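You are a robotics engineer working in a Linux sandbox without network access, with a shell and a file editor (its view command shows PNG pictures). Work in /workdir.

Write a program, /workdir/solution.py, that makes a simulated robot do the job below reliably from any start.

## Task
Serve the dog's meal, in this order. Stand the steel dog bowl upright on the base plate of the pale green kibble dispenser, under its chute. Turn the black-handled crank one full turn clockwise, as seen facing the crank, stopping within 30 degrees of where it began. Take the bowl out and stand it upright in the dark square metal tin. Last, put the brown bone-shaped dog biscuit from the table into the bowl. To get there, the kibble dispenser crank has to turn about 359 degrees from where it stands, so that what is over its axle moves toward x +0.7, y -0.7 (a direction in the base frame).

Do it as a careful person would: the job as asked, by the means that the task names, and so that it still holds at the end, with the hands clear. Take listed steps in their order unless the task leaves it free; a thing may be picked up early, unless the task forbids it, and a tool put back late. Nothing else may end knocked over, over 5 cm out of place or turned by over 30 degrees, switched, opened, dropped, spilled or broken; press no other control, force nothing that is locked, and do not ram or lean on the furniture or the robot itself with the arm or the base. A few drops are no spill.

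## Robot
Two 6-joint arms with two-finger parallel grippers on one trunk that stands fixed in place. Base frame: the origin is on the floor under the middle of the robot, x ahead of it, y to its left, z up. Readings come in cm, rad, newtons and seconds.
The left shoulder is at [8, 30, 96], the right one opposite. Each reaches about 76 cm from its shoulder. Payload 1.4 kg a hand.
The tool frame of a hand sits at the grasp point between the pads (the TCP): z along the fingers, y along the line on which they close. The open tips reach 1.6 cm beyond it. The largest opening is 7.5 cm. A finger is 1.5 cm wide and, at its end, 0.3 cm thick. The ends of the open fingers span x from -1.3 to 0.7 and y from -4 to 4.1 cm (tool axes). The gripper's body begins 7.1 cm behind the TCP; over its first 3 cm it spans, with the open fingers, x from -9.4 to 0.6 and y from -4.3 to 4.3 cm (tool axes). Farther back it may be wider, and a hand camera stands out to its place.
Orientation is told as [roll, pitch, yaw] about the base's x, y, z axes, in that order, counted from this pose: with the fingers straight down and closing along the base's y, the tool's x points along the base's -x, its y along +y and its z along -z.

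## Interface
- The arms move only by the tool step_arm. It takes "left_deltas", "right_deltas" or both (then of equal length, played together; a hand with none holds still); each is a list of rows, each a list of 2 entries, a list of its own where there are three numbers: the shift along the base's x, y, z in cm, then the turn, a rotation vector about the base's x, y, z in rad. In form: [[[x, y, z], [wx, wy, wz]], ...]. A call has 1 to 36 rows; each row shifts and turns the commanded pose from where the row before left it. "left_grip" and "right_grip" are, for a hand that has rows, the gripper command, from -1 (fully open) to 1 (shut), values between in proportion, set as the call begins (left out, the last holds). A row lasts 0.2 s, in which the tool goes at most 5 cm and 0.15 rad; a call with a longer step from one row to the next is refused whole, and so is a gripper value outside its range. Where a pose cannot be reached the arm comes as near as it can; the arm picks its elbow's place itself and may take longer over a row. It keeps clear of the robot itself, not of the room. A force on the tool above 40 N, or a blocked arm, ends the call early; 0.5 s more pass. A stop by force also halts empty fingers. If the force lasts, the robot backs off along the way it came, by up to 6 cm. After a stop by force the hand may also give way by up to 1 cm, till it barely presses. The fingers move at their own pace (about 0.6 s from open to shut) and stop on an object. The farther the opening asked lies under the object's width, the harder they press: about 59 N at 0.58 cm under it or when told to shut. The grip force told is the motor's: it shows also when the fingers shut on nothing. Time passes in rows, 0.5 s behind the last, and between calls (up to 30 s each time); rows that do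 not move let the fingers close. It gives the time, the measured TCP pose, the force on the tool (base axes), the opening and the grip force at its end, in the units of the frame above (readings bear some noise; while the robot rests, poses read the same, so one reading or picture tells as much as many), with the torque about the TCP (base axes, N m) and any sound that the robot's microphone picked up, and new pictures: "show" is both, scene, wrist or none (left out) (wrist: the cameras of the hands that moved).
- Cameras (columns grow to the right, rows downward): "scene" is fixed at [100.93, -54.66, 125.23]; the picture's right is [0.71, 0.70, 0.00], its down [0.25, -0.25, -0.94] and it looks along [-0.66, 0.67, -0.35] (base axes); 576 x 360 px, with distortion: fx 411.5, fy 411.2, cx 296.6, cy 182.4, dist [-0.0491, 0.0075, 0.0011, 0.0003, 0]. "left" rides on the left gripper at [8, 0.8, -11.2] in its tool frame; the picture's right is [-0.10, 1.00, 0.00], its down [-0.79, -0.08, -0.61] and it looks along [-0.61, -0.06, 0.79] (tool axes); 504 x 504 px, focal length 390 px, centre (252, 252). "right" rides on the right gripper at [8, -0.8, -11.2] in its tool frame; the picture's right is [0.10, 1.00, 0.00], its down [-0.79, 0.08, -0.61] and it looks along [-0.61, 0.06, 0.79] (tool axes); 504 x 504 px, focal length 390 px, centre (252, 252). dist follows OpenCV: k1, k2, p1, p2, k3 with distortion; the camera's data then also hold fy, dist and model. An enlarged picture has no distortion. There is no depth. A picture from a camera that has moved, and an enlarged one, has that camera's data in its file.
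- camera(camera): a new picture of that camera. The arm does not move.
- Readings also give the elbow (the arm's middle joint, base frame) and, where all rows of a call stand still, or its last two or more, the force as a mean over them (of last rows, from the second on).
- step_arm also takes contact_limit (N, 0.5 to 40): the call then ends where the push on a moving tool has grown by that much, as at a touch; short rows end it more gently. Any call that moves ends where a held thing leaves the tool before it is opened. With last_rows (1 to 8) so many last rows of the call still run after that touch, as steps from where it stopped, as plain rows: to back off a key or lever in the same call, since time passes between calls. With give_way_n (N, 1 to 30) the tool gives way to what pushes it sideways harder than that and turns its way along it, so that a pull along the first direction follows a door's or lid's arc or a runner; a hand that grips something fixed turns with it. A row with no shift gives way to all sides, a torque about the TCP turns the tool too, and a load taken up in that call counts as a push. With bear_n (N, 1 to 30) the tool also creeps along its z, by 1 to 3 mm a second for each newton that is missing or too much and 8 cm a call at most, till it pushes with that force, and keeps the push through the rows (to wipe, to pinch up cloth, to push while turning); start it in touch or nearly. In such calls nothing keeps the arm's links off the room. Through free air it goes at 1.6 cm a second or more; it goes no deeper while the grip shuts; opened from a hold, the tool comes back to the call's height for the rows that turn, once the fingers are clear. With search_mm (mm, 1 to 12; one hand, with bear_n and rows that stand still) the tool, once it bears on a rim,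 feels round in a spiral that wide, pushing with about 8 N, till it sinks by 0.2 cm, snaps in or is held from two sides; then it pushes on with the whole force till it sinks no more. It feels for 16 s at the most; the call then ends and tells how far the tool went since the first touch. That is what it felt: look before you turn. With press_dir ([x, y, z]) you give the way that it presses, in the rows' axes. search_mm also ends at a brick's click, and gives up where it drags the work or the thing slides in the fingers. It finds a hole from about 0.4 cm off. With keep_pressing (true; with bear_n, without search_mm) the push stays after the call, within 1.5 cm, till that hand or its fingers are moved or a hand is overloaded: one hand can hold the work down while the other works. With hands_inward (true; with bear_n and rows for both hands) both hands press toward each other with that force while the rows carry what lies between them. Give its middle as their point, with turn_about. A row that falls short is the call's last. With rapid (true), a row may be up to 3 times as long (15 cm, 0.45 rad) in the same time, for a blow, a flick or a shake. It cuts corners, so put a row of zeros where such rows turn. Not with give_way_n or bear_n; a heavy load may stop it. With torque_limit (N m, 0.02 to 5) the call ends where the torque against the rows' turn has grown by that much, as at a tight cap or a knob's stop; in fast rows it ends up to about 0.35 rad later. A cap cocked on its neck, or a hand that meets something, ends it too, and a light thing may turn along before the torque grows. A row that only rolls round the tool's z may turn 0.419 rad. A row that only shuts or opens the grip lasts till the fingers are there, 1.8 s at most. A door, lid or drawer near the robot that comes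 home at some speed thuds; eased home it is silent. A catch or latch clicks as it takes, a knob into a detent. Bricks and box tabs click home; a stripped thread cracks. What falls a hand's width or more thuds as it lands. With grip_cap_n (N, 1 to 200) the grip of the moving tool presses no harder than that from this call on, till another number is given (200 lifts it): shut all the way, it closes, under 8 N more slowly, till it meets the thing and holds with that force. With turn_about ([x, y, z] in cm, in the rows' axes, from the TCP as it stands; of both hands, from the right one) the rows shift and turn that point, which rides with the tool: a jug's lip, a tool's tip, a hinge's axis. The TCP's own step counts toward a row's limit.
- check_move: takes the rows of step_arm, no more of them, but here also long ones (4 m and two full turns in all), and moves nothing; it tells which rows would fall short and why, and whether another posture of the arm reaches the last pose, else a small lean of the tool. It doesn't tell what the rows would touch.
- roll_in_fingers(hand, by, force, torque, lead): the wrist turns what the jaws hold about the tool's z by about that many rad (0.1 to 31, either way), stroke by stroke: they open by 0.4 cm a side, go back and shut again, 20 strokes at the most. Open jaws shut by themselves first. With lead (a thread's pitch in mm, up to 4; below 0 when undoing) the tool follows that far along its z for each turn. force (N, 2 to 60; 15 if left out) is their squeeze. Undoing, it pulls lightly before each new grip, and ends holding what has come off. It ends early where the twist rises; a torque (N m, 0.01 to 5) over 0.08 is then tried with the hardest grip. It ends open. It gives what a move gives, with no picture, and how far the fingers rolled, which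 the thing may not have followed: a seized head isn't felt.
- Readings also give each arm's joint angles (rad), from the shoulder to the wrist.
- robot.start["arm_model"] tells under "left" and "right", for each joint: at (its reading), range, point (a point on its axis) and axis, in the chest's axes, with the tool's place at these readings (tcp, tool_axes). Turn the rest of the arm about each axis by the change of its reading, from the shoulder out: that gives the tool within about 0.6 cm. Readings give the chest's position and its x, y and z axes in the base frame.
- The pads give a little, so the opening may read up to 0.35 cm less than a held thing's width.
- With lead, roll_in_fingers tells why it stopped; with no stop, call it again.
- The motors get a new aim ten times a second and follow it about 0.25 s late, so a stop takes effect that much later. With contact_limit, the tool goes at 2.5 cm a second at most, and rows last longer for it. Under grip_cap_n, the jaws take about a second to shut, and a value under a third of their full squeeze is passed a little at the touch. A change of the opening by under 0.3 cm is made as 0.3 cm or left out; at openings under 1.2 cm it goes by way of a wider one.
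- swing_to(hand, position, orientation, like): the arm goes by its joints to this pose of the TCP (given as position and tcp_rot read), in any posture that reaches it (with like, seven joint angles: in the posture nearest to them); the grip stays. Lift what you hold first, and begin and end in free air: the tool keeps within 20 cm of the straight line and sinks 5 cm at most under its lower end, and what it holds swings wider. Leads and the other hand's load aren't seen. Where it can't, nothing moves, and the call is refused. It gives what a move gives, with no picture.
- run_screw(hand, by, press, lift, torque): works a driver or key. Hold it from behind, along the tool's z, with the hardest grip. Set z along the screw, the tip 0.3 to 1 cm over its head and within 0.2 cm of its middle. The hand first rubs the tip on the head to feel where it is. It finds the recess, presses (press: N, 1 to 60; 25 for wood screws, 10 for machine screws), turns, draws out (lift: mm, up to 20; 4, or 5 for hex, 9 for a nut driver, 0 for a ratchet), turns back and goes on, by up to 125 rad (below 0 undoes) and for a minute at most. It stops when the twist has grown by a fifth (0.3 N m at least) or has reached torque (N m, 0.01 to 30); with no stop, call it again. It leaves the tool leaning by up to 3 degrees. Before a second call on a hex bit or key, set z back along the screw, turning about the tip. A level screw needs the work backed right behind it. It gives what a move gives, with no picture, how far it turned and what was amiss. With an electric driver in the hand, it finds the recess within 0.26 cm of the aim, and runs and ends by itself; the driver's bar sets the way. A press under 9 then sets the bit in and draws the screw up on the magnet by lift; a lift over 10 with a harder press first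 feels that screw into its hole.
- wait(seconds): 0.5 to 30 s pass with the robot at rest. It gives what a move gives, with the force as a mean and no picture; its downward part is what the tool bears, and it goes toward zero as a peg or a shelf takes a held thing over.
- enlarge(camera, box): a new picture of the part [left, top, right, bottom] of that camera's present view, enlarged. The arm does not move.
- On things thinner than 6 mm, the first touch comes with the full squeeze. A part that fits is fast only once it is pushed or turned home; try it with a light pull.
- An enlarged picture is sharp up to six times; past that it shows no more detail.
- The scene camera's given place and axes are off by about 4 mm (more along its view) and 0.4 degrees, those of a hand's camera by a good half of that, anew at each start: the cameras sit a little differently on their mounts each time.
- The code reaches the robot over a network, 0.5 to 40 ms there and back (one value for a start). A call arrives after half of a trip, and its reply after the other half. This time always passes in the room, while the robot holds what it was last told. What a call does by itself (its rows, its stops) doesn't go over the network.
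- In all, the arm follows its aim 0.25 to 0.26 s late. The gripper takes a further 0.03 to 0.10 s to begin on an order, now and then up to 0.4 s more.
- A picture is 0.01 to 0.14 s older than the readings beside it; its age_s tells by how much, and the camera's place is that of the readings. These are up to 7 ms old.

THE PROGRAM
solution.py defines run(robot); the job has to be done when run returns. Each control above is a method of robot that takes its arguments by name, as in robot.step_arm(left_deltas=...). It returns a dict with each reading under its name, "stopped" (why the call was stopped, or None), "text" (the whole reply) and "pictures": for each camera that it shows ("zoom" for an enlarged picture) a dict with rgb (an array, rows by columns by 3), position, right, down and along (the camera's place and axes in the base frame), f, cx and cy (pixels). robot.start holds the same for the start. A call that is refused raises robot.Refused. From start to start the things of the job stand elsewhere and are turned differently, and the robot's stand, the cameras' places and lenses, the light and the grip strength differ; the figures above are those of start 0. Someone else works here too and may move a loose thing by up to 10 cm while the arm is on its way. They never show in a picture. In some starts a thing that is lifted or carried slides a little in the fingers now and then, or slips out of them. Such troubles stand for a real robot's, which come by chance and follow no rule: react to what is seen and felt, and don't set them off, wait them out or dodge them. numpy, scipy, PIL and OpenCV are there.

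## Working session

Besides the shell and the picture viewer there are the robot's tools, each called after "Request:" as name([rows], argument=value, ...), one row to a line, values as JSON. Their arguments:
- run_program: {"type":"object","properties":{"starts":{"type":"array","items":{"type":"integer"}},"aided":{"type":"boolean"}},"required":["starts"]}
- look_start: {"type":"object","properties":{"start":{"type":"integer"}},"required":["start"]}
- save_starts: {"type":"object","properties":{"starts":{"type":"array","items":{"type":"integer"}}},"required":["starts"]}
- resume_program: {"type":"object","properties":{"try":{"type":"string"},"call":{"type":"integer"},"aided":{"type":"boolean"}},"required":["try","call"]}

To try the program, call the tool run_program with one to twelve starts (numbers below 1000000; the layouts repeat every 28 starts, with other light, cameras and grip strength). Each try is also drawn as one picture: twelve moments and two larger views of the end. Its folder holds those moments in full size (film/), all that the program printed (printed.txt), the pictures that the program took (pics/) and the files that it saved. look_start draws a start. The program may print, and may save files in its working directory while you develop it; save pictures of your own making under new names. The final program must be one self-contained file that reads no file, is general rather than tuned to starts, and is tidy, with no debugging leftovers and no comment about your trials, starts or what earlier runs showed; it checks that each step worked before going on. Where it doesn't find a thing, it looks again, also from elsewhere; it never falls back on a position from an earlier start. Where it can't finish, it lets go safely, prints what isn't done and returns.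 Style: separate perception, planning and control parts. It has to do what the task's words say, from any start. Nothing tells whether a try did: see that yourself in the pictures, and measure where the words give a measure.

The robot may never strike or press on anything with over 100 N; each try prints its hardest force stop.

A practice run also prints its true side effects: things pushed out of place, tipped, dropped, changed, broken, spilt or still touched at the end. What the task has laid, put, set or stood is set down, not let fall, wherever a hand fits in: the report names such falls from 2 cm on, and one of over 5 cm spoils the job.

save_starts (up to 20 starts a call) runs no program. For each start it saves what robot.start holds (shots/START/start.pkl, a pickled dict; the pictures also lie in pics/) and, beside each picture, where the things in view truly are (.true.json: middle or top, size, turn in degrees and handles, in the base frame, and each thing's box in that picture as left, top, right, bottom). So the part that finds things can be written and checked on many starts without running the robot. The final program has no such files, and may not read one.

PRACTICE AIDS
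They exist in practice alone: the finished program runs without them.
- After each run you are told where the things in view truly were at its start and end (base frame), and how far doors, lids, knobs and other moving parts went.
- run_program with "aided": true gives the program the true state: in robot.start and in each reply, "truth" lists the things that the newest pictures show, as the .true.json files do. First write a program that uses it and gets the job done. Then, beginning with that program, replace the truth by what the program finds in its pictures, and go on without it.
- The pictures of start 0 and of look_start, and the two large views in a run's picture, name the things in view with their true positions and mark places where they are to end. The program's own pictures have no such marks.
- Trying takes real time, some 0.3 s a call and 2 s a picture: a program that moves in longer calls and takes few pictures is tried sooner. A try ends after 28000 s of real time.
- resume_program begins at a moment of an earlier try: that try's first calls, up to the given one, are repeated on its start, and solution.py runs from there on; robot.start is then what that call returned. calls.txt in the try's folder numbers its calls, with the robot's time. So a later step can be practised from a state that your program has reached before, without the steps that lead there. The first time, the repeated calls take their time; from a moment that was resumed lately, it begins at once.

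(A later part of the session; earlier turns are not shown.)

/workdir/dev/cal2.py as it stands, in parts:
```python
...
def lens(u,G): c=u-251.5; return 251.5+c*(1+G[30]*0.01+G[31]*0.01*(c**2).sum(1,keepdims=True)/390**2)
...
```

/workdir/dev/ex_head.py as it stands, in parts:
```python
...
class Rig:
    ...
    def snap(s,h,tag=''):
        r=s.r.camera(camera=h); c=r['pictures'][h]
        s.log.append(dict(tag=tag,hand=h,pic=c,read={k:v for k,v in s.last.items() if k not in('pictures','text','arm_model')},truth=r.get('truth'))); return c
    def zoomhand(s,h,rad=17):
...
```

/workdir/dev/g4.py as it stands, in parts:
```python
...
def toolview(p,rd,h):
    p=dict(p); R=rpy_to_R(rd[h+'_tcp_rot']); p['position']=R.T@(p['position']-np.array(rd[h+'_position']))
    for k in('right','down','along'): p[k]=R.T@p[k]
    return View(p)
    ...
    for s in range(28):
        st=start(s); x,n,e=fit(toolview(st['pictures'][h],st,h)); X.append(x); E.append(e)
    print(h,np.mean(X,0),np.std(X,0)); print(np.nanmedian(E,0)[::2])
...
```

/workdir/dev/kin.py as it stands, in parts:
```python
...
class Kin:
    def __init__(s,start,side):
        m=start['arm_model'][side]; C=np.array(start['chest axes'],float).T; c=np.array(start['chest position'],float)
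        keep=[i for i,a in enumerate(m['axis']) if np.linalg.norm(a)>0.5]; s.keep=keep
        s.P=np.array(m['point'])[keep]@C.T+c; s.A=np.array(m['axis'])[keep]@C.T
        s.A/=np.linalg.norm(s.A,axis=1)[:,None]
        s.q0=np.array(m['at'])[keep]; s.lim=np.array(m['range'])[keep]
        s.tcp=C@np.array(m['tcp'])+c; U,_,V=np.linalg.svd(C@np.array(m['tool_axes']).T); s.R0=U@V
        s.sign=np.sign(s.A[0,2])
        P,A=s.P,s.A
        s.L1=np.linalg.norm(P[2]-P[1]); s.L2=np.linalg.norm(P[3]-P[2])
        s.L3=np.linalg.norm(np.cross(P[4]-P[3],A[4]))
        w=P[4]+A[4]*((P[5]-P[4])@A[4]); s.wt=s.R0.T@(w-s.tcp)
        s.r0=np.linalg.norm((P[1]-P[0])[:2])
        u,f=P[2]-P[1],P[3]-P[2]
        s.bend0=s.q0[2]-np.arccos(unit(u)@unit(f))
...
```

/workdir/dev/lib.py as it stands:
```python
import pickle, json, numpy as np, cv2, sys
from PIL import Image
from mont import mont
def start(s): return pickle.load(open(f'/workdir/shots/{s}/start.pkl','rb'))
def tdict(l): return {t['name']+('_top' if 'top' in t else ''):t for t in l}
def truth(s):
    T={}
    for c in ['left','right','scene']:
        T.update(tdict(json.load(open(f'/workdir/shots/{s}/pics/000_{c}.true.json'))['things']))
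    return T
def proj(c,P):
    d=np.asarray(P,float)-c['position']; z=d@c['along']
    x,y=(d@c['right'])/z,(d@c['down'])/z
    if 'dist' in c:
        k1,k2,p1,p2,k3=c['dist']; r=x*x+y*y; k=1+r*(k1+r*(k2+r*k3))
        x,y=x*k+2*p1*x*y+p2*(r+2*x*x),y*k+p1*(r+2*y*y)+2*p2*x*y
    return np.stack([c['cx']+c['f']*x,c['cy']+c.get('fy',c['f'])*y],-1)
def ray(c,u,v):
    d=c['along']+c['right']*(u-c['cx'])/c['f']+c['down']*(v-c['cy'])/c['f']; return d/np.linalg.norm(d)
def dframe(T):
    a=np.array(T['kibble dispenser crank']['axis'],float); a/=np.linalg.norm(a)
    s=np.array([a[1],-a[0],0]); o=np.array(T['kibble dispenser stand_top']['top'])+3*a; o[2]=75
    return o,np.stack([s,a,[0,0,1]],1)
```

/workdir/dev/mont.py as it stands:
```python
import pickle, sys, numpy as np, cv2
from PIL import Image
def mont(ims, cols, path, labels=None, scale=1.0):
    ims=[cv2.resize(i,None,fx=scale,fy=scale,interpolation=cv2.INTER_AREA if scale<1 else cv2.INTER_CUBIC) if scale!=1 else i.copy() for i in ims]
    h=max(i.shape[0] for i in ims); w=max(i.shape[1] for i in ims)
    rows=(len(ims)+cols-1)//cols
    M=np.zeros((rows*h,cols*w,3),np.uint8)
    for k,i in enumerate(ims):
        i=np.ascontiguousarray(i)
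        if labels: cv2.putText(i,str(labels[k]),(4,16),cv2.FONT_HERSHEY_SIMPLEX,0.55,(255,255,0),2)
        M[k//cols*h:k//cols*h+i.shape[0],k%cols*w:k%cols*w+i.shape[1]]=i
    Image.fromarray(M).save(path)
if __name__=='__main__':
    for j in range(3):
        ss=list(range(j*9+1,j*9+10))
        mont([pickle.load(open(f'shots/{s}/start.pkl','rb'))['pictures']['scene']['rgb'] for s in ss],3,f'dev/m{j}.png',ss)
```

```bash
mkdir -p /workdir/src; cd /workdir/src; cat > p1_geometry.py <<'E'
"""Serve the dog's meal: bowl under the chute, one turn of the crank, bowl into the tin, biscuit into the bowl.

Parts: geometry and models, perception, planning, control, and the job itself.
Lengths are in cm and angles in rad. A pose is a 4 x 4 matrix in the base frame; most helpers take stacks of them.
"""
import itertools

import cv2
import numpy as np
from scipy.spatial.transform import Rotation

# ======================================================================================================================
# Geometry and models
# ======================================================================================================================

X, Y, Z = 0, 1, 2
SIDES = ("left", "right")
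deg = np.radians


def unit(v):
    return v / np.maximum(np.linalg.norm(v, axis=-1, keepdims=True), 1e-9)


def wrap(angle, period=2 * np.pi):
    return (angle + period / 2) % period - period / 2


def shift(x=0.0, y=0.0, z=0.0):
    offset = np.stack(np.broadcast_arrays(x, y, z), -1)
    pose = np.tile(np.eye(4), offset.shape[:-1] + (1, 1))
    pose[..., :3, 3] = offset
    return pose


def turn(axis, angle):
    i, j = (axis + 1) % 3, (axis + 2) % 3
    pose = np.tile(np.eye(4), np.shape(angle) + (1, 1))
    pose[..., i, i] = pose[..., j, j] = np.cos(angle)
    pose[..., j, i], pose[..., i, j] = np.sin(angle), -np.sin(angle)
    return pose


def make_pose(axes, position):
    """The pose at a position whose rotation is nearest to the given matrix."""
    u, _, vt = np.linalg.svd(axes)
    pose = shift(*position)
    pose[:3, :3] = u @ vt
    return pose


def nudged(pose, step):
    """The pose shifted by step[:3] and turned about its own origin by the rotation vector step[3:], in base axes."""
    out = pose.copy()
    out[..., :3, :3] = cv2.Rodrigues(np.asarray(step[3:], float))[0] @ pose[..., :3, :3]
    out[..., :3, 3] += step[:3]
    return out


def difference(a, b):
    """The step for which nudged(a, step) is b."""
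    return np.r_[b[:3, 3] - a[:3, 3], Rotation.from_matrix(b[:3, :3] @ a[:3, :3].T).as_rotvec()]


def apply(pose, points):
    return np.asarray(points, float) @ np.swapaxes(pose[..., :3, :3], -1, -2) + pose[..., None, :3, 3]


def inverse(pose):
    return np.linalg.inv(pose)


def place(pose):
    return pose[..., :3, 3]


def heading(pose):
    return np.arctan2(pose[..., 1, 0], pose[..., 0, 0])


def tilt(pose):
    return np.arccos(np.clip(pose[..., 2, 2], -1, 1))


def combinations(*values):
    """Every combination of the given values, as one flat array for each argument."""
    return [grid.ravel() for grid in np.meshgrid(*values, indexing="ij")]


def circle(radius, z, middle=(0.0, 0.0), corners=20):
    angle = np.linspace(0, 2 * np.pi, corners, endpoint=False)
    return np.c_[middle[0] + radius * np.cos(angle), middle[1] + radius * np.sin(angle), np.full(corners, float(z))]


def rectangle(half_x, half_y, z, middle=(0.0, 0.0), rounding=0.0):
    points = []
    for quarter, (sx, sy) in enumerate([(1, 1), (-1, 1), (-1, -1), (1, -1)]):
        for angle in np.linspace(0, np.pi / 2, 4 if rounding else 1) + quarter * np.pi / 2:
            points.append((middle[0] + sx * (half_x - rounding) + rounding * np.cos(angle),
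                           middle[1] + sy * (half_y - rounding) + rounding * np.sin(angle), z))
    return np.array(points, float)


def edge_samples(starts, ends, inside, spacing=0.6):
    """Points along line pieces, each as three rows: the point, a point just further on, and a point on the inner side."""
    counts = np.maximum(1, np.round(np.linalg.norm(ends - starts, axis=1) / spacing)).astype(int)
    piece = np.repeat(np.arange(len(starts)), counts)
    share = (np.arange(counts.sum()) - (np.cumsum(counts) - counts)[piece] + 0.5) / counts[piece]
    along = (ends - starts)[piece]
    points = starts[piece] + along * share[:, None]
    return np.stack([points, points + 0.05 * unit(along), np.broadcast_to(inside, points.shape)], 1)


class Solid:
    """A convex solid between a bottom and a top polygon with equally many corners."""

    def __init__(self, bottom, top):
        self.bottom, self.top = bottom, top
        self.middle = (bottom.mean(0) + top.mean(0)) / 2
        up = np.cross(bottom[1] - bottom[0], bottom[2] - bottom[1])
        normals = np.vstack([np.cross(np.roll(bottom, -1, 0) - bottom, top - bottom), up, up])
        on_face = np.vstack([bottom, bottom[0], top[0]])
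        self.normals = unit(normals * np.sign(((on_face - self.middle) * normals).sum(1))[:, None])
        self.offsets = (self.normals * on_face).sum(1)

    def moved(self, pose):
        return Solid(apply(pose, self.bottom), apply(pose, self.top))

    def distance(self, points):
        return (points @ self.normals.T - self.offsets).max(-1)

    def hides(self, eye, points):
        """Whether the solid lies between the eye (or each of a stack of eyes) and each point."""
        sight = points - eye[..., None, :]
        slope = sight @ self.normals.T
        share = (self.offsets - eye @ self.normals.T)[..., None, :] / np.where(np.abs(slope) < 1e-9, 1e-9, slope)
        enters, leaves = np.where(slope < 0, share, -np.inf).max(-1), np.where(slope >= 0, share, np.inf).min(-1)
        return (enters < leaves) & (enters > 0) & (enters < 1 - 0.5 / np.linalg.norm(sight, axis=-1))

    def outline(self, eye):
        faces = self.normals @ eye > self.offsets
        sides = faces[:-2]
        low, high, upright = sides != faces[-2], sides != faces[-1], sides != np.roll(sides, 1)
        starts = np.vstack([self.bottom[low], self.top[high], self.bottom[upright]])
        ends = np.vstack([np.roll(self.bottom, -1, 0)[low], np.roll(self.top, -1, 0)[high], self.top[upright]])
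        return edge_samples(starts, ends, self.middle)

    def rim(self):
        return edge_samples(self.top, np.roll(self.top, -1, 0), self.top.mean(0))


def block(half_x, half_y, low, high, middle=(0.0, 0.0), rounding=0.0):
    return Solid(rectangle(half_x, half_y, low, middle, rounding), rectangle(half_x, half_y, high, middle, rounding))


def cone(low_radius, high_radius, low, high, middle=(0.0, 0.0), corners=20):
    return Solid(circle(low_radius, low, middle, corners), circle(high_radius, high, middle, corners))


# Every thing has its origin in the middle of its foot, z up.
TABLE_HEIGHT = 75.0
SHELF = block(13.0, 43.5, 79.0, 85.5, (2.5, 0.0))  # the beam that carries the robot's arms

BOWL_RADIUS, BOWL_FOOT_RADIUS, BOWL_HEIGHT = 7.5, 6.2, 5.45
BOWL = cone(BOWL_FOOT_RADIUS, BOWL_RADIUS, 0, BOWL_HEIGHT, corners=64)

TIN_HALF, TIN_HEIGHT, TIN_FLOOR = 10.0, 3.9, 0.4
TIN = block(TIN_HALF, TIN_HALF, 0, TIN_HEIGHT, rounding=1.5)
TIN_WALLS = [block(TIN_HALF, 0.2, 0, TIN_HEIGHT, (0, TIN_HALF - 0.2)).moved(turn(Z, k * np.pi / 2)) for k in range(4)]

BISCUIT_HEIGHT = 1.1
BISCUIT = block(2.8, 1.3, 0, BISCUIT_HEIGHT)  # x along the bone

# The dispenser's y axis runs from the crank to the column; x points to the right of someone who faces the crank.
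PLATE_HEIGHT = 1.2
PLATE = block(11.87, 11.87, 0.15, 1.0)
DISPENSER = [PLATE, block(3.36, 3.16, 1.0, 25.7, (0, 8.45)), cone(4.4, 4.4, 18.9, 26.4, (0, 1.95)),
             cone(1.8, 1.8, 16.6, 19.4, corners=12)]  # plate, column, housing, chute
HOPPER = [cone(3.3, 7.5, 26.4, 33.0, (0, 1.95), 12), cone(7.5, 7.5, 33.0, 47.0, (0, 1.95), 12)]
UNDER_CHUTE = shift(0, -3.2, PLATE_HEIGHT)
CRANK_RADIUS, CRANK_AXLE = 4.0, shift(0, -3.5, 23.2)
HANDLE_LENGTH, HANDLE_RADIUS = 4.7, 1.2
HANDLE = cone(HANDLE_RADIUS, HANDLE_RADIUS, 2.2, HANDLE_LENGTH - 0.15, corners=16).moved(turn(X, np.pi / 2))


def handle_root(angle):
    """Where the handle leaves the crank, in the dispenser's frame; the angle runs clockwise from three o'clock."""
    return CRANK_AXLE @ shift(CRANK_RADIUS * np.cos(angle), 0, -CRANK_RADIUS * np.sin(angle))


FULL_OPENING = 7.5
FINGERTIP = 1.6


def finger_solids(opening):
    """Hulls of both fingers in the tool frame."""
    return [Solid(rectangle(5.05, 1.75, -7.1, (-4.35, sign * (opening / 2 + 1.75))),
                  rectangle(1.0, 0.15, FINGERTIP, (-0.3, sign * (opening / 2 + 0.15)))) for sign in (-1, 1)]


def hand_balls(opening, camera):
    """Rows of (x, y, z, radius) in the tool frame that fill the fingers, the gripper's body and the camera."""
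    balls = [(x, y, -8.6, 1.7) for x in (-8, -4.4, -1) for y in (-3, 0, 3)]
    balls += [(-4.4, 0, -12, 3.1), (-4.4, 0, -16.6, 3.1), (3, 0, -12, 0.8), (*(camera + (0.6, 0, -0.8)), 1.9)]
    for x, z, radius in [(0.2, 1.2, 0.4), (-0.8, 1.2, 0.4), (0.1, -0.6, 0.55), (-2, -0.6, 0.5), (-0.3, -2.6, 0.9),
                         (-3.2, -2.6, 0.7), (-0.9, -5.2, 1.5), (-4.5, -5.2, 1.1), (-8, -6.4, 1.0)]:
        balls += [(x, sign * (opening / 2 + radius), z, radius) for sign in (-1, 1)]
    return np.array(balls, float)


class Kinematics:
    """Closed-form kinematics of one arm. Joints: swing, shoulder, elbow, wrist pitch, wrist yaw, roll."""

    def __init__(self, start, side):
        model = start["arm_model"][side]
        chest = make_pose(np.transpose(start["chest axes"]), start["chest position"])
        moving = [i for i, axis in enumerate(model["axis"]) if np.any(axis)]
        point = apply(chest, np.array(model["point"])[moving])
        axis = unit(np.array(model["axis"])[moving]) @ chest[:3, :3].T
        tool = chest @ make_pose(np.transpose(model["tool_axes"]), model["tcp"])
        self.base = np.r_[point[0, :2], point[1, 2]]
        self.shoulder = np.linalg.norm(point[1] - self.base)
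        self.upper_arm, self.forearm = np.linalg.norm(point[2] - point[1]), np.linalg.norm(point[3] - point[2])
        self.wrist_link = np.linalg.norm(np.cross(point[4] - point[3], axis[4]))
        wrist = point[4] + axis[4] * ((point[5] - point[4]) @ axis[4])
        self.wrist_in_tool = apply(inverse(tool), [wrist])[0]
        mirror = np.sign(axis[0, 2])
        travel = (np.array(model["range"])[moving] - np.array(model["at"])[moving, None])
        self.limits = np.sort(self.joints(tool)[:, None] + travel * np.array([[mirror], [1], [1], [1], [mirror], [mirror]]))

    def frames(self, joints):
        """Frames at the elbow, the wrist's pitch joint, its yaw joint, and the tool."""
        swing, shoulder, bend, pitch, yaw, roll = np.moveaxis(joints, -1, 0)
        elbow = shift(*self.base) @ turn(Z, swing) @ shift(self.shoulder) @ turn(Y, shoulder) @ shift(z=self.upper_arm)
        pitch_joint = elbow @ turn(Y, bend) @ shift(z=self.forearm)
        yaw_joint = pitch_joint @ turn(Y, pitch) @ shift(z=self.wrist_link)
        return elbow, pitch_joint, yaw_joint, yaw_joint @ turn(X, yaw) @ turn(Z, roll) @ shift(*-self.wrist_in_tool)

    def tool(self, joints):
        return self.frames(joints)[-1]

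    def joints(self, tool):
        """Joint angles for a tool pose; out of reach, the elbow comes out straight."""
        wrist = apply(tool, [self.wrist_in_tool])[..., 0, :] - self.base
        swing = np.arctan2(wrist[..., 1], wrist[..., 0])
        local = turn(Z, -swing) @ tool
        lean = np.arctan2(local[..., 0, 2], local[..., 2, 2]) % (2 * np.pi)
        out = np.hypot(wrist[..., 0], wrist[..., 1]) - self.shoulder - self.wrist_link * np.sin(lean)
        up = wrist[..., 2] - self.wrist_link * np.cos(lean)
        a, b = self.upper_arm, self.forearm
        bend = np.arccos(np.clip((out ** 2 + up ** 2 - a ** 2 - b ** 2) / (2 * a * b), -1, 1))
        shoulder = np.arctan2(out, up) - np.arctan2(b * np.sin(bend), a + b * np.cos(bend))
        yaw, roll = -np.arcsin(np.clip(local[..., 1, 2], -1, 1)), np.arctan2(local[..., 1, 0], local[..., 1, 1])
        return np.stack([swing, shoulder, bend, lean - shoulder - bend, yaw, roll], -1)

    def leeway(self, joints):
        """The least angle left to a joint's stop or to a nearly straight elbow."""
        to_stops = np.minimum(joints - self.limits[:, 0], self.limits[:, 1] - joints).min(-1)
        return np.minimum(to_stops, joints[..., 2] - 0.25)

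    def balls(self, joints, hand):
        """Middles and radii of balls that fill the arm from the elbow on, with the given balls of its hand."""
        elbow, pitch_joint, yaw_joint, tool = self.frames(joints)
        links = [place(elbow) + share * (place(pitch_joint) - place(elbow)) for share in (0, 0.25, 0.5, 0.75, 1)]
        middles = np.concatenate([np.stack(links, -2), apply(yaw_joint, [(-6.5, 0, 0)]), apply(tool, hand[:, :3])], -2)
        return middles, np.r_[6.5, 6.0, 5.0, 4.2, 4.5, 4.2, hand[:, 3]]

E
cat > p2_perception.py <<'E'

# ======================================================================================================================
# Perception
# ======================================================================================================================

WORK_AREA = ((12.0, 92.0), (-45.0, 52.0))  # x and y bounds of the part of the table that is searched


def sample(image, pixels):
    """Image values at an array of (column, row) places; zero outside the image."""
    where = np.clip(pixels, -10, 10000).astype(np.float32)
    return cv2.remap(image, where.reshape(len(where), -1, 2), None, cv2.INTER_LINEAR).reshape(where.shape[:-1])


def camera_pose(picture):
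    return make_pose(np.transpose([picture["right"], picture["down"], picture["along"]]), picture["position"])


class Lens:
    """A pinhole camera's picture geometry, with a mask of the pixels that the robot itself leaves free."""

    def __init__(self, picture):
        self.focal, self.centre = picture["f"], np.array([picture["cx"], picture["cy"]]) - 0.5
        self.free = np.zeros(picture["rgb"].shape[:2], np.float32)
        self.free[2:-2, 2:-2] = 1

    def project(self, camera, points):
        local = apply(inverse(camera), points)
        return np.where(local[..., 2:] > 1, local[..., :2] / np.maximum(local[..., 2:], 1) * self.focal + self.centre, -999)

    def cover_hand(self, mount, opening):
        for finger in finger_solids(opening) + [block(5, 6, -9, -6.7, (-4.4, 0))]:
            corners = self.project(mount, np.vstack([finger.bottom, finger.top]))
            hull = cv2.convexHull(corners.astype(np.int32))
            cv2.fillConvexPoly(self.free, hull, 0)
            cv2.polylines(self.free, [hull], True, 0, 10)

    def cover_balls(self, camera, middles, radii):
        depths = apply(inverse(camera), middles)[:, 2]
        for pixel, radius, depth in zip(self.project(camera, middles), radii, depths):
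            if depth > 8:
                cv2.circle(self.free, (int(pixel[0]), int(pixel[1])), int(self.focal * (radius + 1) / depth), 0, -1)


class View(Lens):
    """One picture. Its redness (a log colour ratio, so blind to shade) tells wood from steel, green paint and the tin."""

    def __init__(self, picture, source):
        super().__init__(picture)
        self.source, self.read_pose = source, camera_pose(picture)
        self.rgb = np.ascontiguousarray(picture["rgb"])
        if "dist" in picture:
            given = np.array([[self.focal, 0, picture["cx"]], [0, picture["fy"], picture["cy"]], [0, 0, 1]])
            square = np.array([[self.focal, 0, picture["cx"]], [0, self.focal, picture["cy"]], [0, 0, 1]])
            self.rgb = cv2.undistort(self.rgb, given, np.array(picture["dist"], float), None, square)
        log = np.log(cv2.GaussianBlur(self.rgb.astype(np.float32), (0, 0), 0.7) + 8)
        self.redness = log[..., 0] - 0.7 * log[..., 1] - 0.3 * log[..., 2]
        self.brightness = log.mean(2)

    def edges(self, camera, samples, reach):
        """For each contour sample the best edge within reach pixels across it: place, normal, strength, is it in view."""
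        pixel, further, inner = np.moveaxis(self.project(camera, samples), 1, 0)
        along = unit(further - pixel)
        normal = np.c_[along[:, 1], -along[:, 0]]
        normal *= np.sign(((pixel - inner) * normal).sum(1))[:, None]
        offsets = np.arange(-reach - 2.0, reach + 3)
        line = pixel[:, None] + offsets[:, None] * normal[:, None]
        free = sample(self.free, line) > 0.99
        steps = []
        for image in (self.redness, self.brightness):
            profile = np.mean([sample(image, line + k * along[:, None]) for k in (-1.5, 0, 1.5)], 0)
            steps.append(profile[:, 2:] - profile[:, :-2])
        strength = edge_strength(*steps) * (free[:, 2:] & free[:, :-2])
        best = 1 + np.argmax(strength[:, 1:-1] * np.exp(-0.5 * (offsets[2:-2] / reach) ** 2), 1)
        rows = np.arange(len(samples))
        before, peak, after = (strength[rows, best + k] for k in (-1, 0, 1))
        fraction = np.clip(0.5 * (before - after) / np.minimum(before - 2 * peak + after, -1e-6), -0.5, 0.5)
        in_view = free[:, reach + 2]
        clean = in_view & (peak >= before) & (peak >= after) & free[rows, best - 1] & free[rows, best + 3]
        return pixel + (offsets[best + 1] + fraction)[:, None] * normal, normal, peak * clean, in_view

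    def from_above(self, camera, height, cell):
        """Redness, brightness and free mask on a level plane over the work area, and the plane's grid of points."""
        xs, ys = (np.arange(low, high, cell) for low, high in WORK_AREA)
        grid = np.stack([*np.meshgrid(xs, ys), np.full((len(ys), len(xs)), height)], -1)
        pixels = self.project(camera, grid)
        return sample(self.redness, pixels), sample(self.brightness, pixels), sample(self.free, pixels) > 0.99, grid


def edge_strength(redness_step, brightness_step):
    """How much a step outward looks like a thing's border: mostly by getting redder, else by any change of brightness."""
    return np.maximum(redness_step - 0.02, 0) / 0.06 + np.abs(brightness_step) / 0.4


def peaks(score, count, spacing):
    """Row and column of the highest local maxima."""
    score, found = score.copy(), []
    for _ in range(count):
        row, column = np.unravel_index(np.argmax(score), score.shape)
        found.append((row, column))
        score[max(0, row - spacing):row + spacing + 1, max(0, column - spacing):column + spacing + 1] = -np.inf
    return found


def search_rim(view, camera, solid, foot_height, headings, slack, count=2):
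    """Standing poses at which the solid's top edge fits the picture best, to within slack."""
    cell, rim = 0.25, solid.rim()[::2]
    redness, brightness, free, grid = view.from_above(camera, foot_height + solid.top[0, 2], cell)
    free = cv2.erode(free.astype(np.uint8), np.ones((7, 7), np.uint8))
    slopes = [[cv2.Sobel(cv2.GaussianBlur(image, (0, 0), 0.8), -1, *order) * 0.35 for order in ((1, 0), (0, 1))]
              for image in (redness, brightness)]
    window = cv2.getStructuringElement(cv2.MORPH_ELLIPSE, (2 * int(slack / cell) + 1,) * 2)
    margin, responses = 36, []
    for angle in np.arange(16) * np.pi / 8:
        across = edge_strength(*(dx * np.cos(angle) + dy * np.sin(angle) for dx, dy in slopes))
        along = edge_strength(*(np.abs(dy * np.cos(angle) - dx * np.sin(angle)) for dx, dy in slopes))
        response = (np.tanh(np.maximum(across - along, 0) / 1.5) * free).astype(np.float32)
        responses.append(np.pad(cv2.GaussianBlur(cv2.dilate(response, window), (0, 0), 1.0)[::2, ::2], margin))
    rows, columns = grid[::2, ::2].shape[:2]
    scores = np.zeros((len(headings), rows, columns), np.float32)
    for score, angle in zip(scores, headings):
        for point, further, _ in apply(turn(Z, angle), rim):
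            outward = np.arctan2(point[0] - further[0], further[1] - point[1])
            column, row = np.round(point[:2] / (2 * cell)).astype(int) + margin
            score += responses[int(np.round(outward * 8 / np.pi)) % 16][row:row + rows, column:column + columns]
    return [shift(*grid[2 * row, 2 * column, :2], foot_height) @ turn(Z, headings[np.argmax(scores[:, row, column])])
            for row, column in peaks(scores.max(0), count, 8)]


def bone_template(angle, cell):
    """Masks of a bone lying at an angle and of the ground round it, each summing to one."""
    span = np.arange(-4.2, 4.21, cell)
    x, y = np.meshgrid(span, span)
    length, width = np.abs(x * np.cos(angle) + y * np.sin(angle)), np.abs(y * np.cos(angle) - x * np.sin(angle))
    outside = np.minimum(np.hypot(length - 2.05, width - 0.55) - 0.75, np.maximum(length - 2.05, width - 0.65))
    masks = [outside < 0, (outside > 0.35) & (outside < 1.2)]
    return [(mask / mask.sum()).astype(np.float32) for mask in masks]


def search_bone(view, camera, foot_height, allowed, among_kibble=False):
    """The pose at which a biscuit fits the picture best among the allowed points, and how well, from 0 to 1."""
    cell = 0.15
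    redness, brightness, free, grid = view.from_above(camera, foot_height + 0.6 * BISCUIT_HEIGHT, cell)
    wood = redness[free & (redness > 0.15)]
    level = np.median(wood) if wood.size > 2000 else 0.3
    image = np.clip(redness, level - 0.04, level + 0.3)
    if among_kibble:
        image = np.clip(redness, 0, level + 0.2) * np.exp(brightness - np.median(brightness[free]))
    seen = cv2.erode(free.astype(np.uint8), cv2.getStructuringElement(cv2.MORPH_ELLIPSE, (37, 37))) > 0
    seen[seen] = allowed(grid[seen])
    best = (None, 0.0)
    for angle in deg(np.arange(0, 180, 7.5)):
        masks = bone_template(angle, cell)
        means = [cv2.filter2D(image, -1, mask) for mask in masks]
        spread = sum(cv2.filter2D(image ** 2, -1, mask) - mean ** 2 for mask, mean in zip(masks, means)) / 2
        half_step = (means[0] - means[1]) / 2
        score = seen * half_step / np.sqrt(half_step ** 2 + np.maximum(spread, 0) + 0.02 ** 2)
        row, column = peaks(score, 1, 0)[0]
        if score[row, column] > best[1]:
            best = (shift(*grid[row, column, :2], foot_height) @ turn(Z, angle), float(score[row, column]))
    return best


class Fit:
    """A model fitted to a picture's edges by robust least squares, from a first guess and a Gaussian prior.

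    scene(x) gives the camera's and the model's pose; contour(camera, pose) the samples to look for, in the model's frame.
    """

    def __init__(self, view, scene, contour, guess, mean, covariance, reaches):
        self.x, self.covariance, self.seen, self.matched = guess.copy(), covariance, 0, 0
        information = np.linalg.inv(covariance)
        for reach in reaches:
            camera, pose = scene(self.x)
            samples = contour(camera, pose)
            if len(samples) < 10:
                self.matched = 0
                break
            found, normal, strength, in_view = view.edges(camera, apply(pose, samples), reach)
            use = strength > 0.4
            points, found, normal, weight = samples[use, 0], found[use], normal[use], np.tanh(strength[use] / 2)

            def misfit(x):
                camera, pose = scene(x)
                return ((view.project(camera, apply(pose, points)) - found) * normal).sum(1)

            scale = max(1.0, reach / 3)
            error = misfit(self.x)
            jacobian = np.transpose([(misfit(self.x + 1e-5 * axis) - error) / 1e-5 for axis in np.eye(len(guess))])
            step = np.zeros(len(guess))
            for _ in range(6):
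                weighted = jacobian.T * weight / (scale ** 2 + (error + jacobian @ step) ** 2) / 3
                self.covariance = np.linalg.inv(information + weighted @ jacobian)
                step = self.covariance @ (information @ (mean - self.x) - weighted @ error)
            self.x += step
            self.seen, self.matched = in_view.sum(), (np.abs(misfit(self.x)) < 1.3).sum()
        self.camera, self.pose = scene(self.x)
        self.surprise = (self.x - mean) @ information @ (self.x - mean)

    def holds(self, least, share=0.65):
        return self.matched >= max(least, share * self.seen) and self.surprise < 45


class Calibration:
    """What is believed about the errors of the arms and the scene camera, and about the dispenser that reveals them.

    Each arm has steady joint offsets, and some play at the tool that is forgotten as the tool moves on.
    """
    SLOTS = {"left": slice(0, 12), "right": slice(12, 24), "scene": slice(24, 30), "dispenser": slice(30, 33)}
    JOINT_SPREAD = deg([1.2, 2.5, 2.5, 3.0, 2.5, 4.0])
    PLAY_SPREAD = np.r_[[0.3] * 3, [deg(0.35)] * 3]
    SCENE_SPREAD = np.r_[[0.5] * 3, [deg(0.4)] * 3]

    def __init__(self, kinematics):
        self.kinematics, self.last_seen_from = kinematics, {}
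        self.x = np.zeros(33)
        arm = np.r_[self.JOINT_SPREAD, self.PLAY_SPREAD]
        self.covariance = np.diag(np.r_[arm, arm, self.SCENE_SPREAD, 30, 30, 2] ** 2)

    def true_tool(self, side, read, x=None):
        errors, arm = (self.x if x is None else x)[self.SLOTS[side]], self.kinematics[side]
        return nudged(arm.tool(arm.joints(read) + errors[:6]), errors[6:])

    def read_joints(self, side, tool):
        """The joint angles that the motors read when the tool truly has this pose."""
        errors = self.x[self.SLOTS[side]]
        return self.kinematics[side].joints(nudged(tool, -errors[6:])) - errors[:6]

    def dispenser(self, x=None):
        px, py, angle = (self.x if x is None else x)[self.SLOTS["dispenser"]]
        return shift(px, py, TABLE_HEIGHT) @ turn(Z, angle)

    def doubt(self, side):
        """How far off the arm's wrist angle may still be."""
        pitch = self.SLOTS[side].start + np.arange(1, 4)
        return np.sqrt(self.covariance[np.ix_(pitch, pitch)].sum())

    def forget_play(self, side, read):
        moved = difference(self.last_seen_from.get(side, read), read)
        kept = np.exp(-(np.linalg.norm(moved[:3]) + 20 * np.linalg.norm(moved[3:]) + 1) / 20)
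        play = self.SLOTS[side].start + np.arange(6, 12)
        self.x[play] *= kept
        self.covariance[play] *= kept
        self.covariance[:, play] *= kept
        self.covariance[play, play] += (1 - kept ** 2) * self.PLAY_SPREAD ** 2
        self.last_seen_from[side] = read

    def take(self, fit):
        size = len(self.x)
        self.x, self.covariance = fit.x[:size].copy(), fit.covariance[:size, :size].copy()

E
cat > p2b_world.py <<'E'

def finger_contour():
    """The edges of the fully open fingers that the hand's camera sees against the room, in the tool frame."""
    outer = np.array([(0.6, 4.08, 1.2), (0.6, 4.6, -1.05), (0.6, 5.63, -3.55)])
    inner = np.array([(-0.8, 3.75, 1.15), (-2.65, 3.75, -0.9), (-4.1, 3.75, -2.7)])
    return np.concatenate([edge_samples(line[:-1] * flip, line[1:] * flip, np.array([-0.3, 4, -2]) * flip, 0.3)
                           for flip in ((1, 1, 1), (1, -1, 1)) for line in (outer, inner)])


class World:
    """What is known of the things on the table, and how pictures bring that up to date."""
    STANDING = np.array([20, 20, 0.05, deg(0.2), deg(0.2), 1.0])  # spread of a pose round its first guess
    LOOSE = np.array([2, 2, 2, deg(12), deg(12), 0.01])

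    def __init__(self, start):
        self.kinematics = {side: Kinematics(start, side) for side in SIDES}
        self.calibration = Calibration(self.kinematics)
        self.given_mount = {side: inverse(read_tool(start, side)) @ camera_pose(start["pictures"][side]) for side in SIDES}
        self.mount, self.mount_shifts = dict(self.given_mount), {side: [] for side in SIDES}
        self.lens = {side: Lens(start["pictures"][side]) for side in SIDES}
        for side in SIDES:
            self.lens[side].cover_hand(self.mount[side], FULL_OPENING)
        self.dispenser_found, self.crank_angle = False, 0.0
        self.tin = self.bowl = self.biscuit = None

    @property
    def dispenser(self):
        return self.calibration.dispenser() if self.dispenser_found else None

    def hand(self, side, opening):
        return hand_balls(opening, place(self.mount[side]))

    def solids(self, *names):
        """The solids of those of the named things whose place is known."""
        crank = Solid(*(apply(CRANK_AXLE @ turn(Y, self.crank_angle) @ turn(X, np.pi / 2), rectangle(3.3, 1.2, z, (2, 0)))
                        for z in (-0.5, HANDLE_LENGTH)))
        parts = {"dispenser": (self.dispenser, DISPENSER + HOPPER), "crank": (self.dispenser, [crank]),
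                 "tin": (self.tin, TIN_WALLS), "bowl": (self.bowl, [BOWL]), "biscuit": (self.biscuit, [BISCUIT])}
        return [solid.moved(parts[name][0]) for name in names if parts[name][0] is not None for solid in parts[name][1]]

    def support_height(self, point):
        """The height of what a thing would stand on there: the plate, the tin's floor or the table."""
        for pose, half, height in ((self.dispenser, 12, PLATE_HEIGHT), (self.tin, TIN_HALF, TIN_FLOOR)):
            if pose is not None and np.abs(apply(inverse(pose), [point])[0, :2]).max() < half:
                return TABLE_HEIGHT + height
        return TABLE_HEIGHT

    # ---- cameras

    def view(self, picture, source, readings):
        """The picture with the robot masked out. A hand's picture also shows how the camera sits to the fingers."""
        view = View(picture, source)
        if source in SIDES:
            opening = readings[source + "_width"]
            if opening > FULL_OPENING - 0.1 and len(self.mount_shifts[source]) < 7:
                self.measure_mount(view)
            view.cover_hand(self.mount[source], opening)
            self.calibration.forget_play(source, view.read_pose @ inverse(self.given_mount[source]))
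        for side in SIDES:
            if side != source:
                arm, hand = self.kinematics[side], self.hand(side, readings[side + "_width"])
                joints = arm.joints(self.calibration.true_tool(side, read_tool(readings, side)))
                view.cover_balls(self.camera(view), *arm.balls(joints, hand))
        return view

    def measure_mount(self, view):
        side, contour = view.source, finger_contour()
        fit = Fit(view, lambda x: (shift(*x) @ self.given_mount[side], np.eye(4)), lambda *_: contour,
                  np.zeros(3), np.zeros(3), np.eye(3) * 0.5 ** 2, (12, 8, 4, 3))
        if fit.holds(30, 0.6):
            self.mount_shifts[side].append(fit.x)
            self.mount[side] = shift(*np.median(self.mount_shifts[side], 0)) @ self.given_mount[side]

    def camera(self, view, x=None):
        """Where the camera truly was."""
        if view.source == "scene":
            return nudged(view.read_pose, (self.calibration.x if x is None else x)[Calibration.SLOTS["scene"]])
        read = view.read_pose @ inverse(self.given_mount[view.source])
        return self.calibration.true_tool(view.source, read, x) @ self.mount[view.source]

    def slack(self, view):
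        """How far out of shape a thing may seem in this view."""
        return 0.5 if view.source == "scene" else float(np.clip(45 * self.calibration.doubt(view.source), 0.3, 1.5))

    def reaches(self, view, pose, slack):
        """Shrinking search distances in pixels, from what the slack comes to at that pose."""
        widest = 1.5 * slack * view.focal / np.linalg.norm(place(pose) - place(self.camera(view)))
        return np.geomspace(np.clip(widest, 6, 40), 3, 6).astype(int).tolist() + [3]

    # ---- the things

    def find_dispenser(self, view, hidden_by=("bowl",), track=False):
        """Fit the dispenser, near where it is believed to be or anywhere; this also calibrates the camera's arm."""
        belief, others = self.calibration, self.solids(*hidden_by)
        guesses = [self.dispenser] if self.dispenser_found else []
        if not track:
            for plate in search_rim(view, self.camera(view), PLATE, TABLE_HEIGHT, deg(np.arange(0, 90, 3)), self.slack(view)):
                turns = [wrap(heading(self.dispenser) - heading(plate)) / (np.pi / 2)] if self.dispenser_found else range(4)
                guesses += [plate @ turn(Z, np.round(k) * np.pi / 2) for k in turns]

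        def contour(camera, pose):
            eye, parts = apply(inverse(pose), [place(camera)])[0], []
            for solid in DISPENSER:
                part = solid.outline(eye)
                parts.append(part[~hidden(eye, part[:, 0], [s for s in DISPENSER + HOPPER if s is not solid])])
            samples = np.concatenate(parts)
            return samples[~hidden(place(camera), apply(pose, samples[:, 0]), others)]

        fits = []
        for guess in guesses:
            x, slot = belief.x.copy(), belief.SLOTS["dispenser"]
            x[slot] = *place(guess)[:2], belief.x[slot][2] + wrap(heading(guess) - belief.x[slot][2])
            fits.append(Fit(view, lambda x: (self.camera(view, x), belief.dispenser(x)), contour, x,
                            belief.x if self.dispenser_found else x, belief.covariance,
                            self.reaches(view, guess, self.slack(view) + 0.5)))
        fits = [fit for fit in fits if fit.holds(50 if self.dispenser_found else 110, 0.55)]
        if fits:
            belief.take(max(fits, key=lambda fit: fit.matched))
            self.dispenser_found = True
        return bool(fits)

    def fit_rim(self, view, solid, guess, spread, hidden_by, slack):
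        belief, others, rim = self.calibration, self.solids(*hidden_by), solid.rim()
        mean = np.r_[belief.x, np.zeros(6)]
        covariance = np.diag(np.r_[belief.x * 0, spread ** 2])
        covariance[:-6, :-6] = belief.covariance
        return Fit(view, lambda x: (self.camera(view, x), nudged(guess, x[-6:])),
                   lambda camera, pose: rim[~hidden(place(camera), apply(pose, rim[:, 0]), others)],
                   mean, mean, covariance, self.reaches(view, guess, slack))

    def find_tin(self, view, hidden_by=("dispenser", "bowl"), least=60):
        guesses = search_rim(view, self.camera(view), TIN, TABLE_HEIGHT, deg(np.arange(0, 90, 3)), self.slack(view), 3)
        fits = [self.fit_rim(view, TIN, guess, self.STANDING, hidden_by, self.slack(view) + 0.3)
                for guess in guesses + ([] if self.tin is None else [self.tin])]
        fits = [fit for fit in fits if fit.holds(least) and self.free_of_dispenser(fit.pose, 16)
                and self.is_dark(view, fit, block(8, 8, 0, TIN_HEIGHT).rim()[:, 0])]
        if fits:
            self.tin = max(fits, key=lambda fit: fit.matched).pose
        return bool(fits)

    def free_of_dispenser(self, pose, half):
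        return self.dispenser is None or np.abs(place(inverse(self.dispenser) @ pose)[:2]).max() > half

    @staticmethod
    def is_dark(view, fit, points):
        pixels = view.project(fit.camera, apply(fit.pose, points))
        pixels = pixels[sample(view.free, pixels) > 0.99]
        return len(pixels) > 10 and np.median(sample(view.redness, pixels)) < 0.12 and \
            np.median(sample(view.brightness, pixels)) < np.log(135)

    def find_bowl(self, view, least=40):
        """Fit the bowl standing on the table, on the plate or in the tin."""
        guesses = search_rim(view, self.camera(view), BOWL, TABLE_HEIGHT + TIN_FLOOR, [0.0], self.slack(view) + 0.2, 3)
        guesses += [] if self.bowl is None else [self.bowl]
        fits = [self.fit_rim(view, BOWL, shift(*place(guess)[:2], self.support_height(place(guess))), self.STANDING,
                             ["dispenser"], self.slack(view) + 0.4) for guess in guesses]
        fits = [fit for fit in fits if fit.holds(least, 0.7)]
        if fits:
            best = max(fits, key=lambda fit: fit.matched)
            self.calibration.take(best)
            self.bowl = best.pose
        return bool(fits)

    def find_biscuit(self, view):
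        """Look for the biscuit wherever the bowl and the dispenser leave room for it."""
        camera, others = self.camera(view), self.solids("dispenser", "bowl", "tin")
        others = [solid for solid in others if solid.top[0, 2] > TABLE_HEIGHT + 2]

        def allowed(points):
            return ~hidden(place(camera), points, others)

        pose, score = search_bone(view, camera, TABLE_HEIGHT, allowed)
        self.biscuit_score = score
        if score < 0.7:
            return False
        height = self.support_height(place(pose))
        self.biscuit = pose if height == TABLE_HEIGHT else search_bone(view, camera, height, allowed)[0]
        return True


def hidden(eye, points, solids):
    covered = np.zeros(eye.shape[:-1] + points.shape[-2:-1], bool)
    for solid in solids:
        covered |= solid.hides(eye, points)
    return covered


def read_tool(readings, side):
    pose = shift(*readings[side + "_position"])
    pose[:3, :3] = Rotation.from_euler("xyz", readings[side + "_tcp_rot"]).as_matrix() @ np.diag([-1.0, 1.0, -1.0])
    return pose

E
cat > ../dev/sol.py <<'E'
import glob
exec(compile(''.join(open(f).read() for f in sorted(glob.glob('/workdir/src/p*.py'))),'/workdir/dev/all.py','exec'))
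open('/workdir/dev/all.py','w').write(''.join(open(f).read() for f in sorted(glob.glob('/workdir/src/p*.py'))))
np.set_printoptions(precision=2,suppress=True,linewidth=200)
def tposes(T):
    a=np.array(T['kibble dispenser crank']['axis'],float); a/=np.linalg.norm(a); o=np.array(T['kibble dispenser stand_top']['top'])+3*a
    out={'dispenser':shift(o[0],o[1],75)@turn(Z,np.arctan2(a[1],a[0])-np.pi/2)}
    for k,n in(('bowl','dog food bowl'),('tin','brownie tray'),('biscuit','dog biscuit')):
        if n in T: out[k]=shift(*T[n]['centre'][:2],T[n]['foot_top_z'][0])@turn(Z,deg(T[n]['yaw']))
    return out
def perr(w,TP,k):
    p=getattr(w,k)
    if p is None: return f'{k[:3]} --'
    per={'dispenser':2*np.pi,'tin':np.pi/2,'biscuit':np.pi,'bowl':1e-6}[k]; d=place(p)-place(TP[k]); e=np.hypot(*d[:2])
    return f"{k[:3]} {e:.1f}"+('' if k=='bowl' else f"/{np.degrees(wrap(heading(p)-heading(TP[k]),per)):.0f}")+('!!' if e>2.5 else '')
E
cat > ../dev/t2.py <<'E'
from lib import *; from sol import *; import time
for s in range(28):
    st=start(s); TP=tposes(truth(s)); w=World(st); t=time.time()
    v=w.view(st['pictures']['scene'],'scene',st)
    w.find_dispenser(v); w.find_tin(v); w.find_bowl(v); w.find_biscuit(v)
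    print(s,*[perr(w,TP,k) for k in('dispenser','tin','bowl','biscuit')],round(w.biscuit_score,2),f't{time.time()-t:.1f}',end=' | ' if s%2==0 else '\n')
E
cd ../dev; python3 t2.py
```

```text
0 dis 0.4/-0 tin 69.4/36!! bow 0.6 bis -- 0.69 t5.3 | 1 dis 0.5/0 tin -- bow 0.3 bis -- 0.63 t5.0
2 dis 0.2/0 tin 1.0/0 bow 0.6 bis -- 0.6 t5.2 | 3 dis 0.8/-0 tin 0.9/-1 bow -- bis -- 0.64 t4.9
4 dis -- tin 0.8/-1 bow 0.7 bis 0.9/2 0.84 t4.9 | 5 dis 0.4/0 tin 55.6/38!! bow -- bis -- 0.68 t4.1
6 dis 0.3/0 tin 0.2/0 bow -- bis -- 0.68 t3.8 | 7 dis 0.1/-0 tin -- bow 0.3 bis 1.1/-3 0.84 t4.1
8 dis 0.9/-0 tin 0.8/-0 bow -- bis -- 0.68 t4.2 | 9 dis 1.8/0 tin -- bow -- bis 1.6/-0 0.83 t4.7
10 dis 0.1/0 tin -- bow -- bis 1.1/3 0.82 t4.8 | 11 dis 0.5/-0 tin 49.1/39!! bow -- bis 1.7/9 0.76 t5.6
12 dis 0.5/-0 tin -- bow 0.9 bis 1.6/0 0.72 t4.8 | 13 dis 0.4/-0 tin -- bow 0.7 bis -- 0.68 t4.7
14 dis 1.3/0 tin -- bow 0.6 bis 0.4/0 0.9 t3.9 | 15 dis 0.4/0 tin 63.4/44!! bow 0.9 bis -- 0.69 t4.6
16 dis 0.5/-0 tin -- bow -- bis -- 0.63 t3.8 | 17 dis 0.6/-0 tin 0.8/0 bow -- bis 1.7/2 0.79 t4.2
18 dis 0.5/0 tin -- bow 0.9 bis -- 0.66 t4.9 | 19 dis 0.7/-0 tin 0.9/-1 bow 1.0 bis -- 0.67 t5.6
20 dis 0.3/-0 tin 0.3/-0 bow -- bis -- 0.68 t5.0 | 21 dis 0.7/-0 tin 0.7/-0 bow -- bis 1.2/3 0.77 t5.3
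22 dis 1.4/0 tin -- bow 1.7 bis 1.4/2 0.71 t5.4 | 23 dis 0.5/-0 tin -- bow 0.5 bis -- 0.66 t5.5
24 dis 0.5/0 tin 0.1/-0 bow -- bis 0.9/2 0.77 t3.7 | 25 dis -- tin 1.7/-1 bow 0.1 bis 0.5/2 0.78 t3.9
26 dis 0.8/-0 tin 0.7/-0 bow -- bis 0.3/-1 0.8 t4.1 | 27 dis 0.4/0 tin 0.9/2 bow 0.8 bis -- 0.65 t4.2
```

```bash
cd /workdir/dev; cat > t3.py <<'E'
from lib import *; from sol import *; import time, cProfile
def go(run,scene=True):
    L,st=pickle.load(open(f'../runs/{run}/log.pkl','rb')); TP=tposes(tdict(st['truth'])); w=World(st); rd=dict(st)
    if scene: v=w.view(st['pictures']['scene'],'scene',st); w.find_dispenser(v)
    for i,l in enumerate([l for l in L if l['tag']!='zoom']):
        h=l['hand']; v=w.view(l['pic'],h,l['read']); sl=w.slack(v)
        r=dict(dispenser=w.find_dispenser(v),tin=w.find_tin(v),bowl=w.find_bowl(v),biscuit=w.find_biscuit(v))
        vis={k:int(100*(sample(v.free,v.project(w.camera(v),apply(TP[k],s.rim()[:,0])))>0.99).mean()) for k,s in(('dispenser',PLATE),('tin',TIN),('bowl',BOWL),('biscuit',BISCUIT))}
        print(i,h[0],f'{sl:.1f}',*[(perr(w,TP,k) if r[k] else k[:3]+' -')+f'({vis[k]})' for k in r],round(w.biscuit_score,2),end=' | ' if i%2==0 else '\n')
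    print(np.degrees(w.calibration.x[:6]),np.degrees(w.calibration.x[12:18]))
if __name__=='__main__':
    pr=cProfile.Profile(); pr.enable(); go('007_start62',False); pr.disable()
    import pstats; pstats.Stats(pr).sort_stats('cumtime').print_stats(14)
E
python3 t3.py | cut -c1-200 | grep -v '^$'
```

```text
0 l 1.5 dis 1.8/-3(80) tin -(39) bow -(51) bis -(0) 0.66 | 1 l 0.4 dis 1.5/-1(81) tin -(23) bow -(46) bis -(0) 0.63
2 l 0.3 dis 1.5/-1(86) tin -(18) bow -(46) bis -(0) 0.69 | 3 l 0.3 dis 1.5/-1(78) tin -(19) bow 1.3(79) bis -(0) 0.52
4 l 0.3 dis 1.5/-1(89) tin -(40) bow -(43) bis -(0) 0.62 | 5 l 0.3 dis 1.6/-1(55) tin 1.6/-1(57) bow -(21) bis -(0) 0.56
6 l 0.3 dis 1.5/-1(84) tin -(26) bow -(56) bis -(0) 0.65 | 7 l 0.3 dis 1.6/-1(90) tin -(0) bow -(20) bis -(0) 0.62
8 l 0.3 dis 1.5/-1(76) tin -(0) bow -(32) bis -(0) 0.62 | 9 l 0.3 dis 1.6/-1(98) tin -(25) bow -(35) bis -(0) 0.68
10 l 0.3 dis 1.6/-1(75) tin -(24) bow 1.4(73) bis -(0) 0.62 | 11 l 0.3 dis 1.6/-1(100) tin 1.5/-1(50) bow -(64) bis -(0) 0.65
12 r 1.5 dis 1.8/-1(85) tin 1.7/-1(79) bow -(59) bis -(0) 0.68 | 13 r 0.4 dis 1.8/-1(100) tin -(53) bow -(53) bis -(0) 0.7
14 r 0.3 dis 1.8/-1(83) tin 1.9/-0(64) bow -(6) bis -(0) 0.63 | 15 r 0.3 dis 1.9/-2(94) tin 1.7/-1(83) bow 1.6(62) bis -(0) 0.58
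16 r 0.3 dis 2.0/-2(94) tin -(10) bow -(7) bis -(0) 0.66 | 17 r 0.3 dis 2.0/-2(96) tin -(38) bow -(35) bis -(0) 0.67
18 r 0.3 dis 2.1/-2(72) tin -(35) bow -(0) bis -(0) 0.63 | 19 r 0.3 dis 2.1/-2(63) tin -(8) bow -(0) bis -(0) 0.61
20 r 0.3 dis 2.1/-2(79) tin -(47) bow -(42) bis -(0) 0.64 | 21 r 0.3 dis 2.1/-2(58) tin -(0) bow -(0) bis 70.0/36!!(0) 0.7
22 r 0.3 dis 2.1/-2(56) tin -(0) bow -(0) bis -(0) 0.59 | 23 r 0.3 dis 2.1/-2(77) tin -(14) bow -(31) bis -(0) 0.68
[-0.73 -1.45  0.98 -2.84  2.91 -2.62] [-2.72  0.14  0.64  2.97 -1.92 -5.5 ]
         36013809 function calls (36011633 primitive calls) in 157.232 seconds
   Ordered by: cumulative time
   List reduced from 379 to 14 due to restriction <14>
   ncalls  tottime  percall  cumtime  percall filename:lineno(function)
        1    0.009    0.009  157.238  157.238 /workdir/dev/t3.py:2(go)
       24    0.015    0.001   84.098    3.504 /workdir/dev/all.py:682(find_biscuit)
       24    1.896    0.079   83.970    3.499 /workdir/dev/all.py:407(search_bone)
     2304   65.042    0.028   65.042    0.028 {filter2D}
      275    1.405    0.005   57.562    0.209 /workdir/dev/all.py:437(__init__)
    71419    0.487    0.000   47.857    0.001 /workdir/dev/all.py:450(misfit)
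      182    0.015    0.000   40.157    0.221 /workdir/dev/all.py:640(fit_rim)
    73646    0.564    0.000   39.153    0.001 /workdir/dev/all.py:592(camera)
    73670    0.466    0.000   36.680    0.000 /workdir/dev/all.py:487(true_tool)
      576    0.368    0.001   34.308    0.060 {built-in method builtins.sum}
     1728    1.441    0.001   33.940    0.020 /workdir/dev/all.py:422(<genexpr>)
    53690    0.142    0.000   29.622    0.001 /workdir/dev/all.py:645(<lambda>)
       24    0.008    0.000   25.215    1.051 /workdir/dev/all.py:649(find_tin)
    73670    0.131    0.000   24.481    0.000 /workdir/dev/all.py:239(tool)
```

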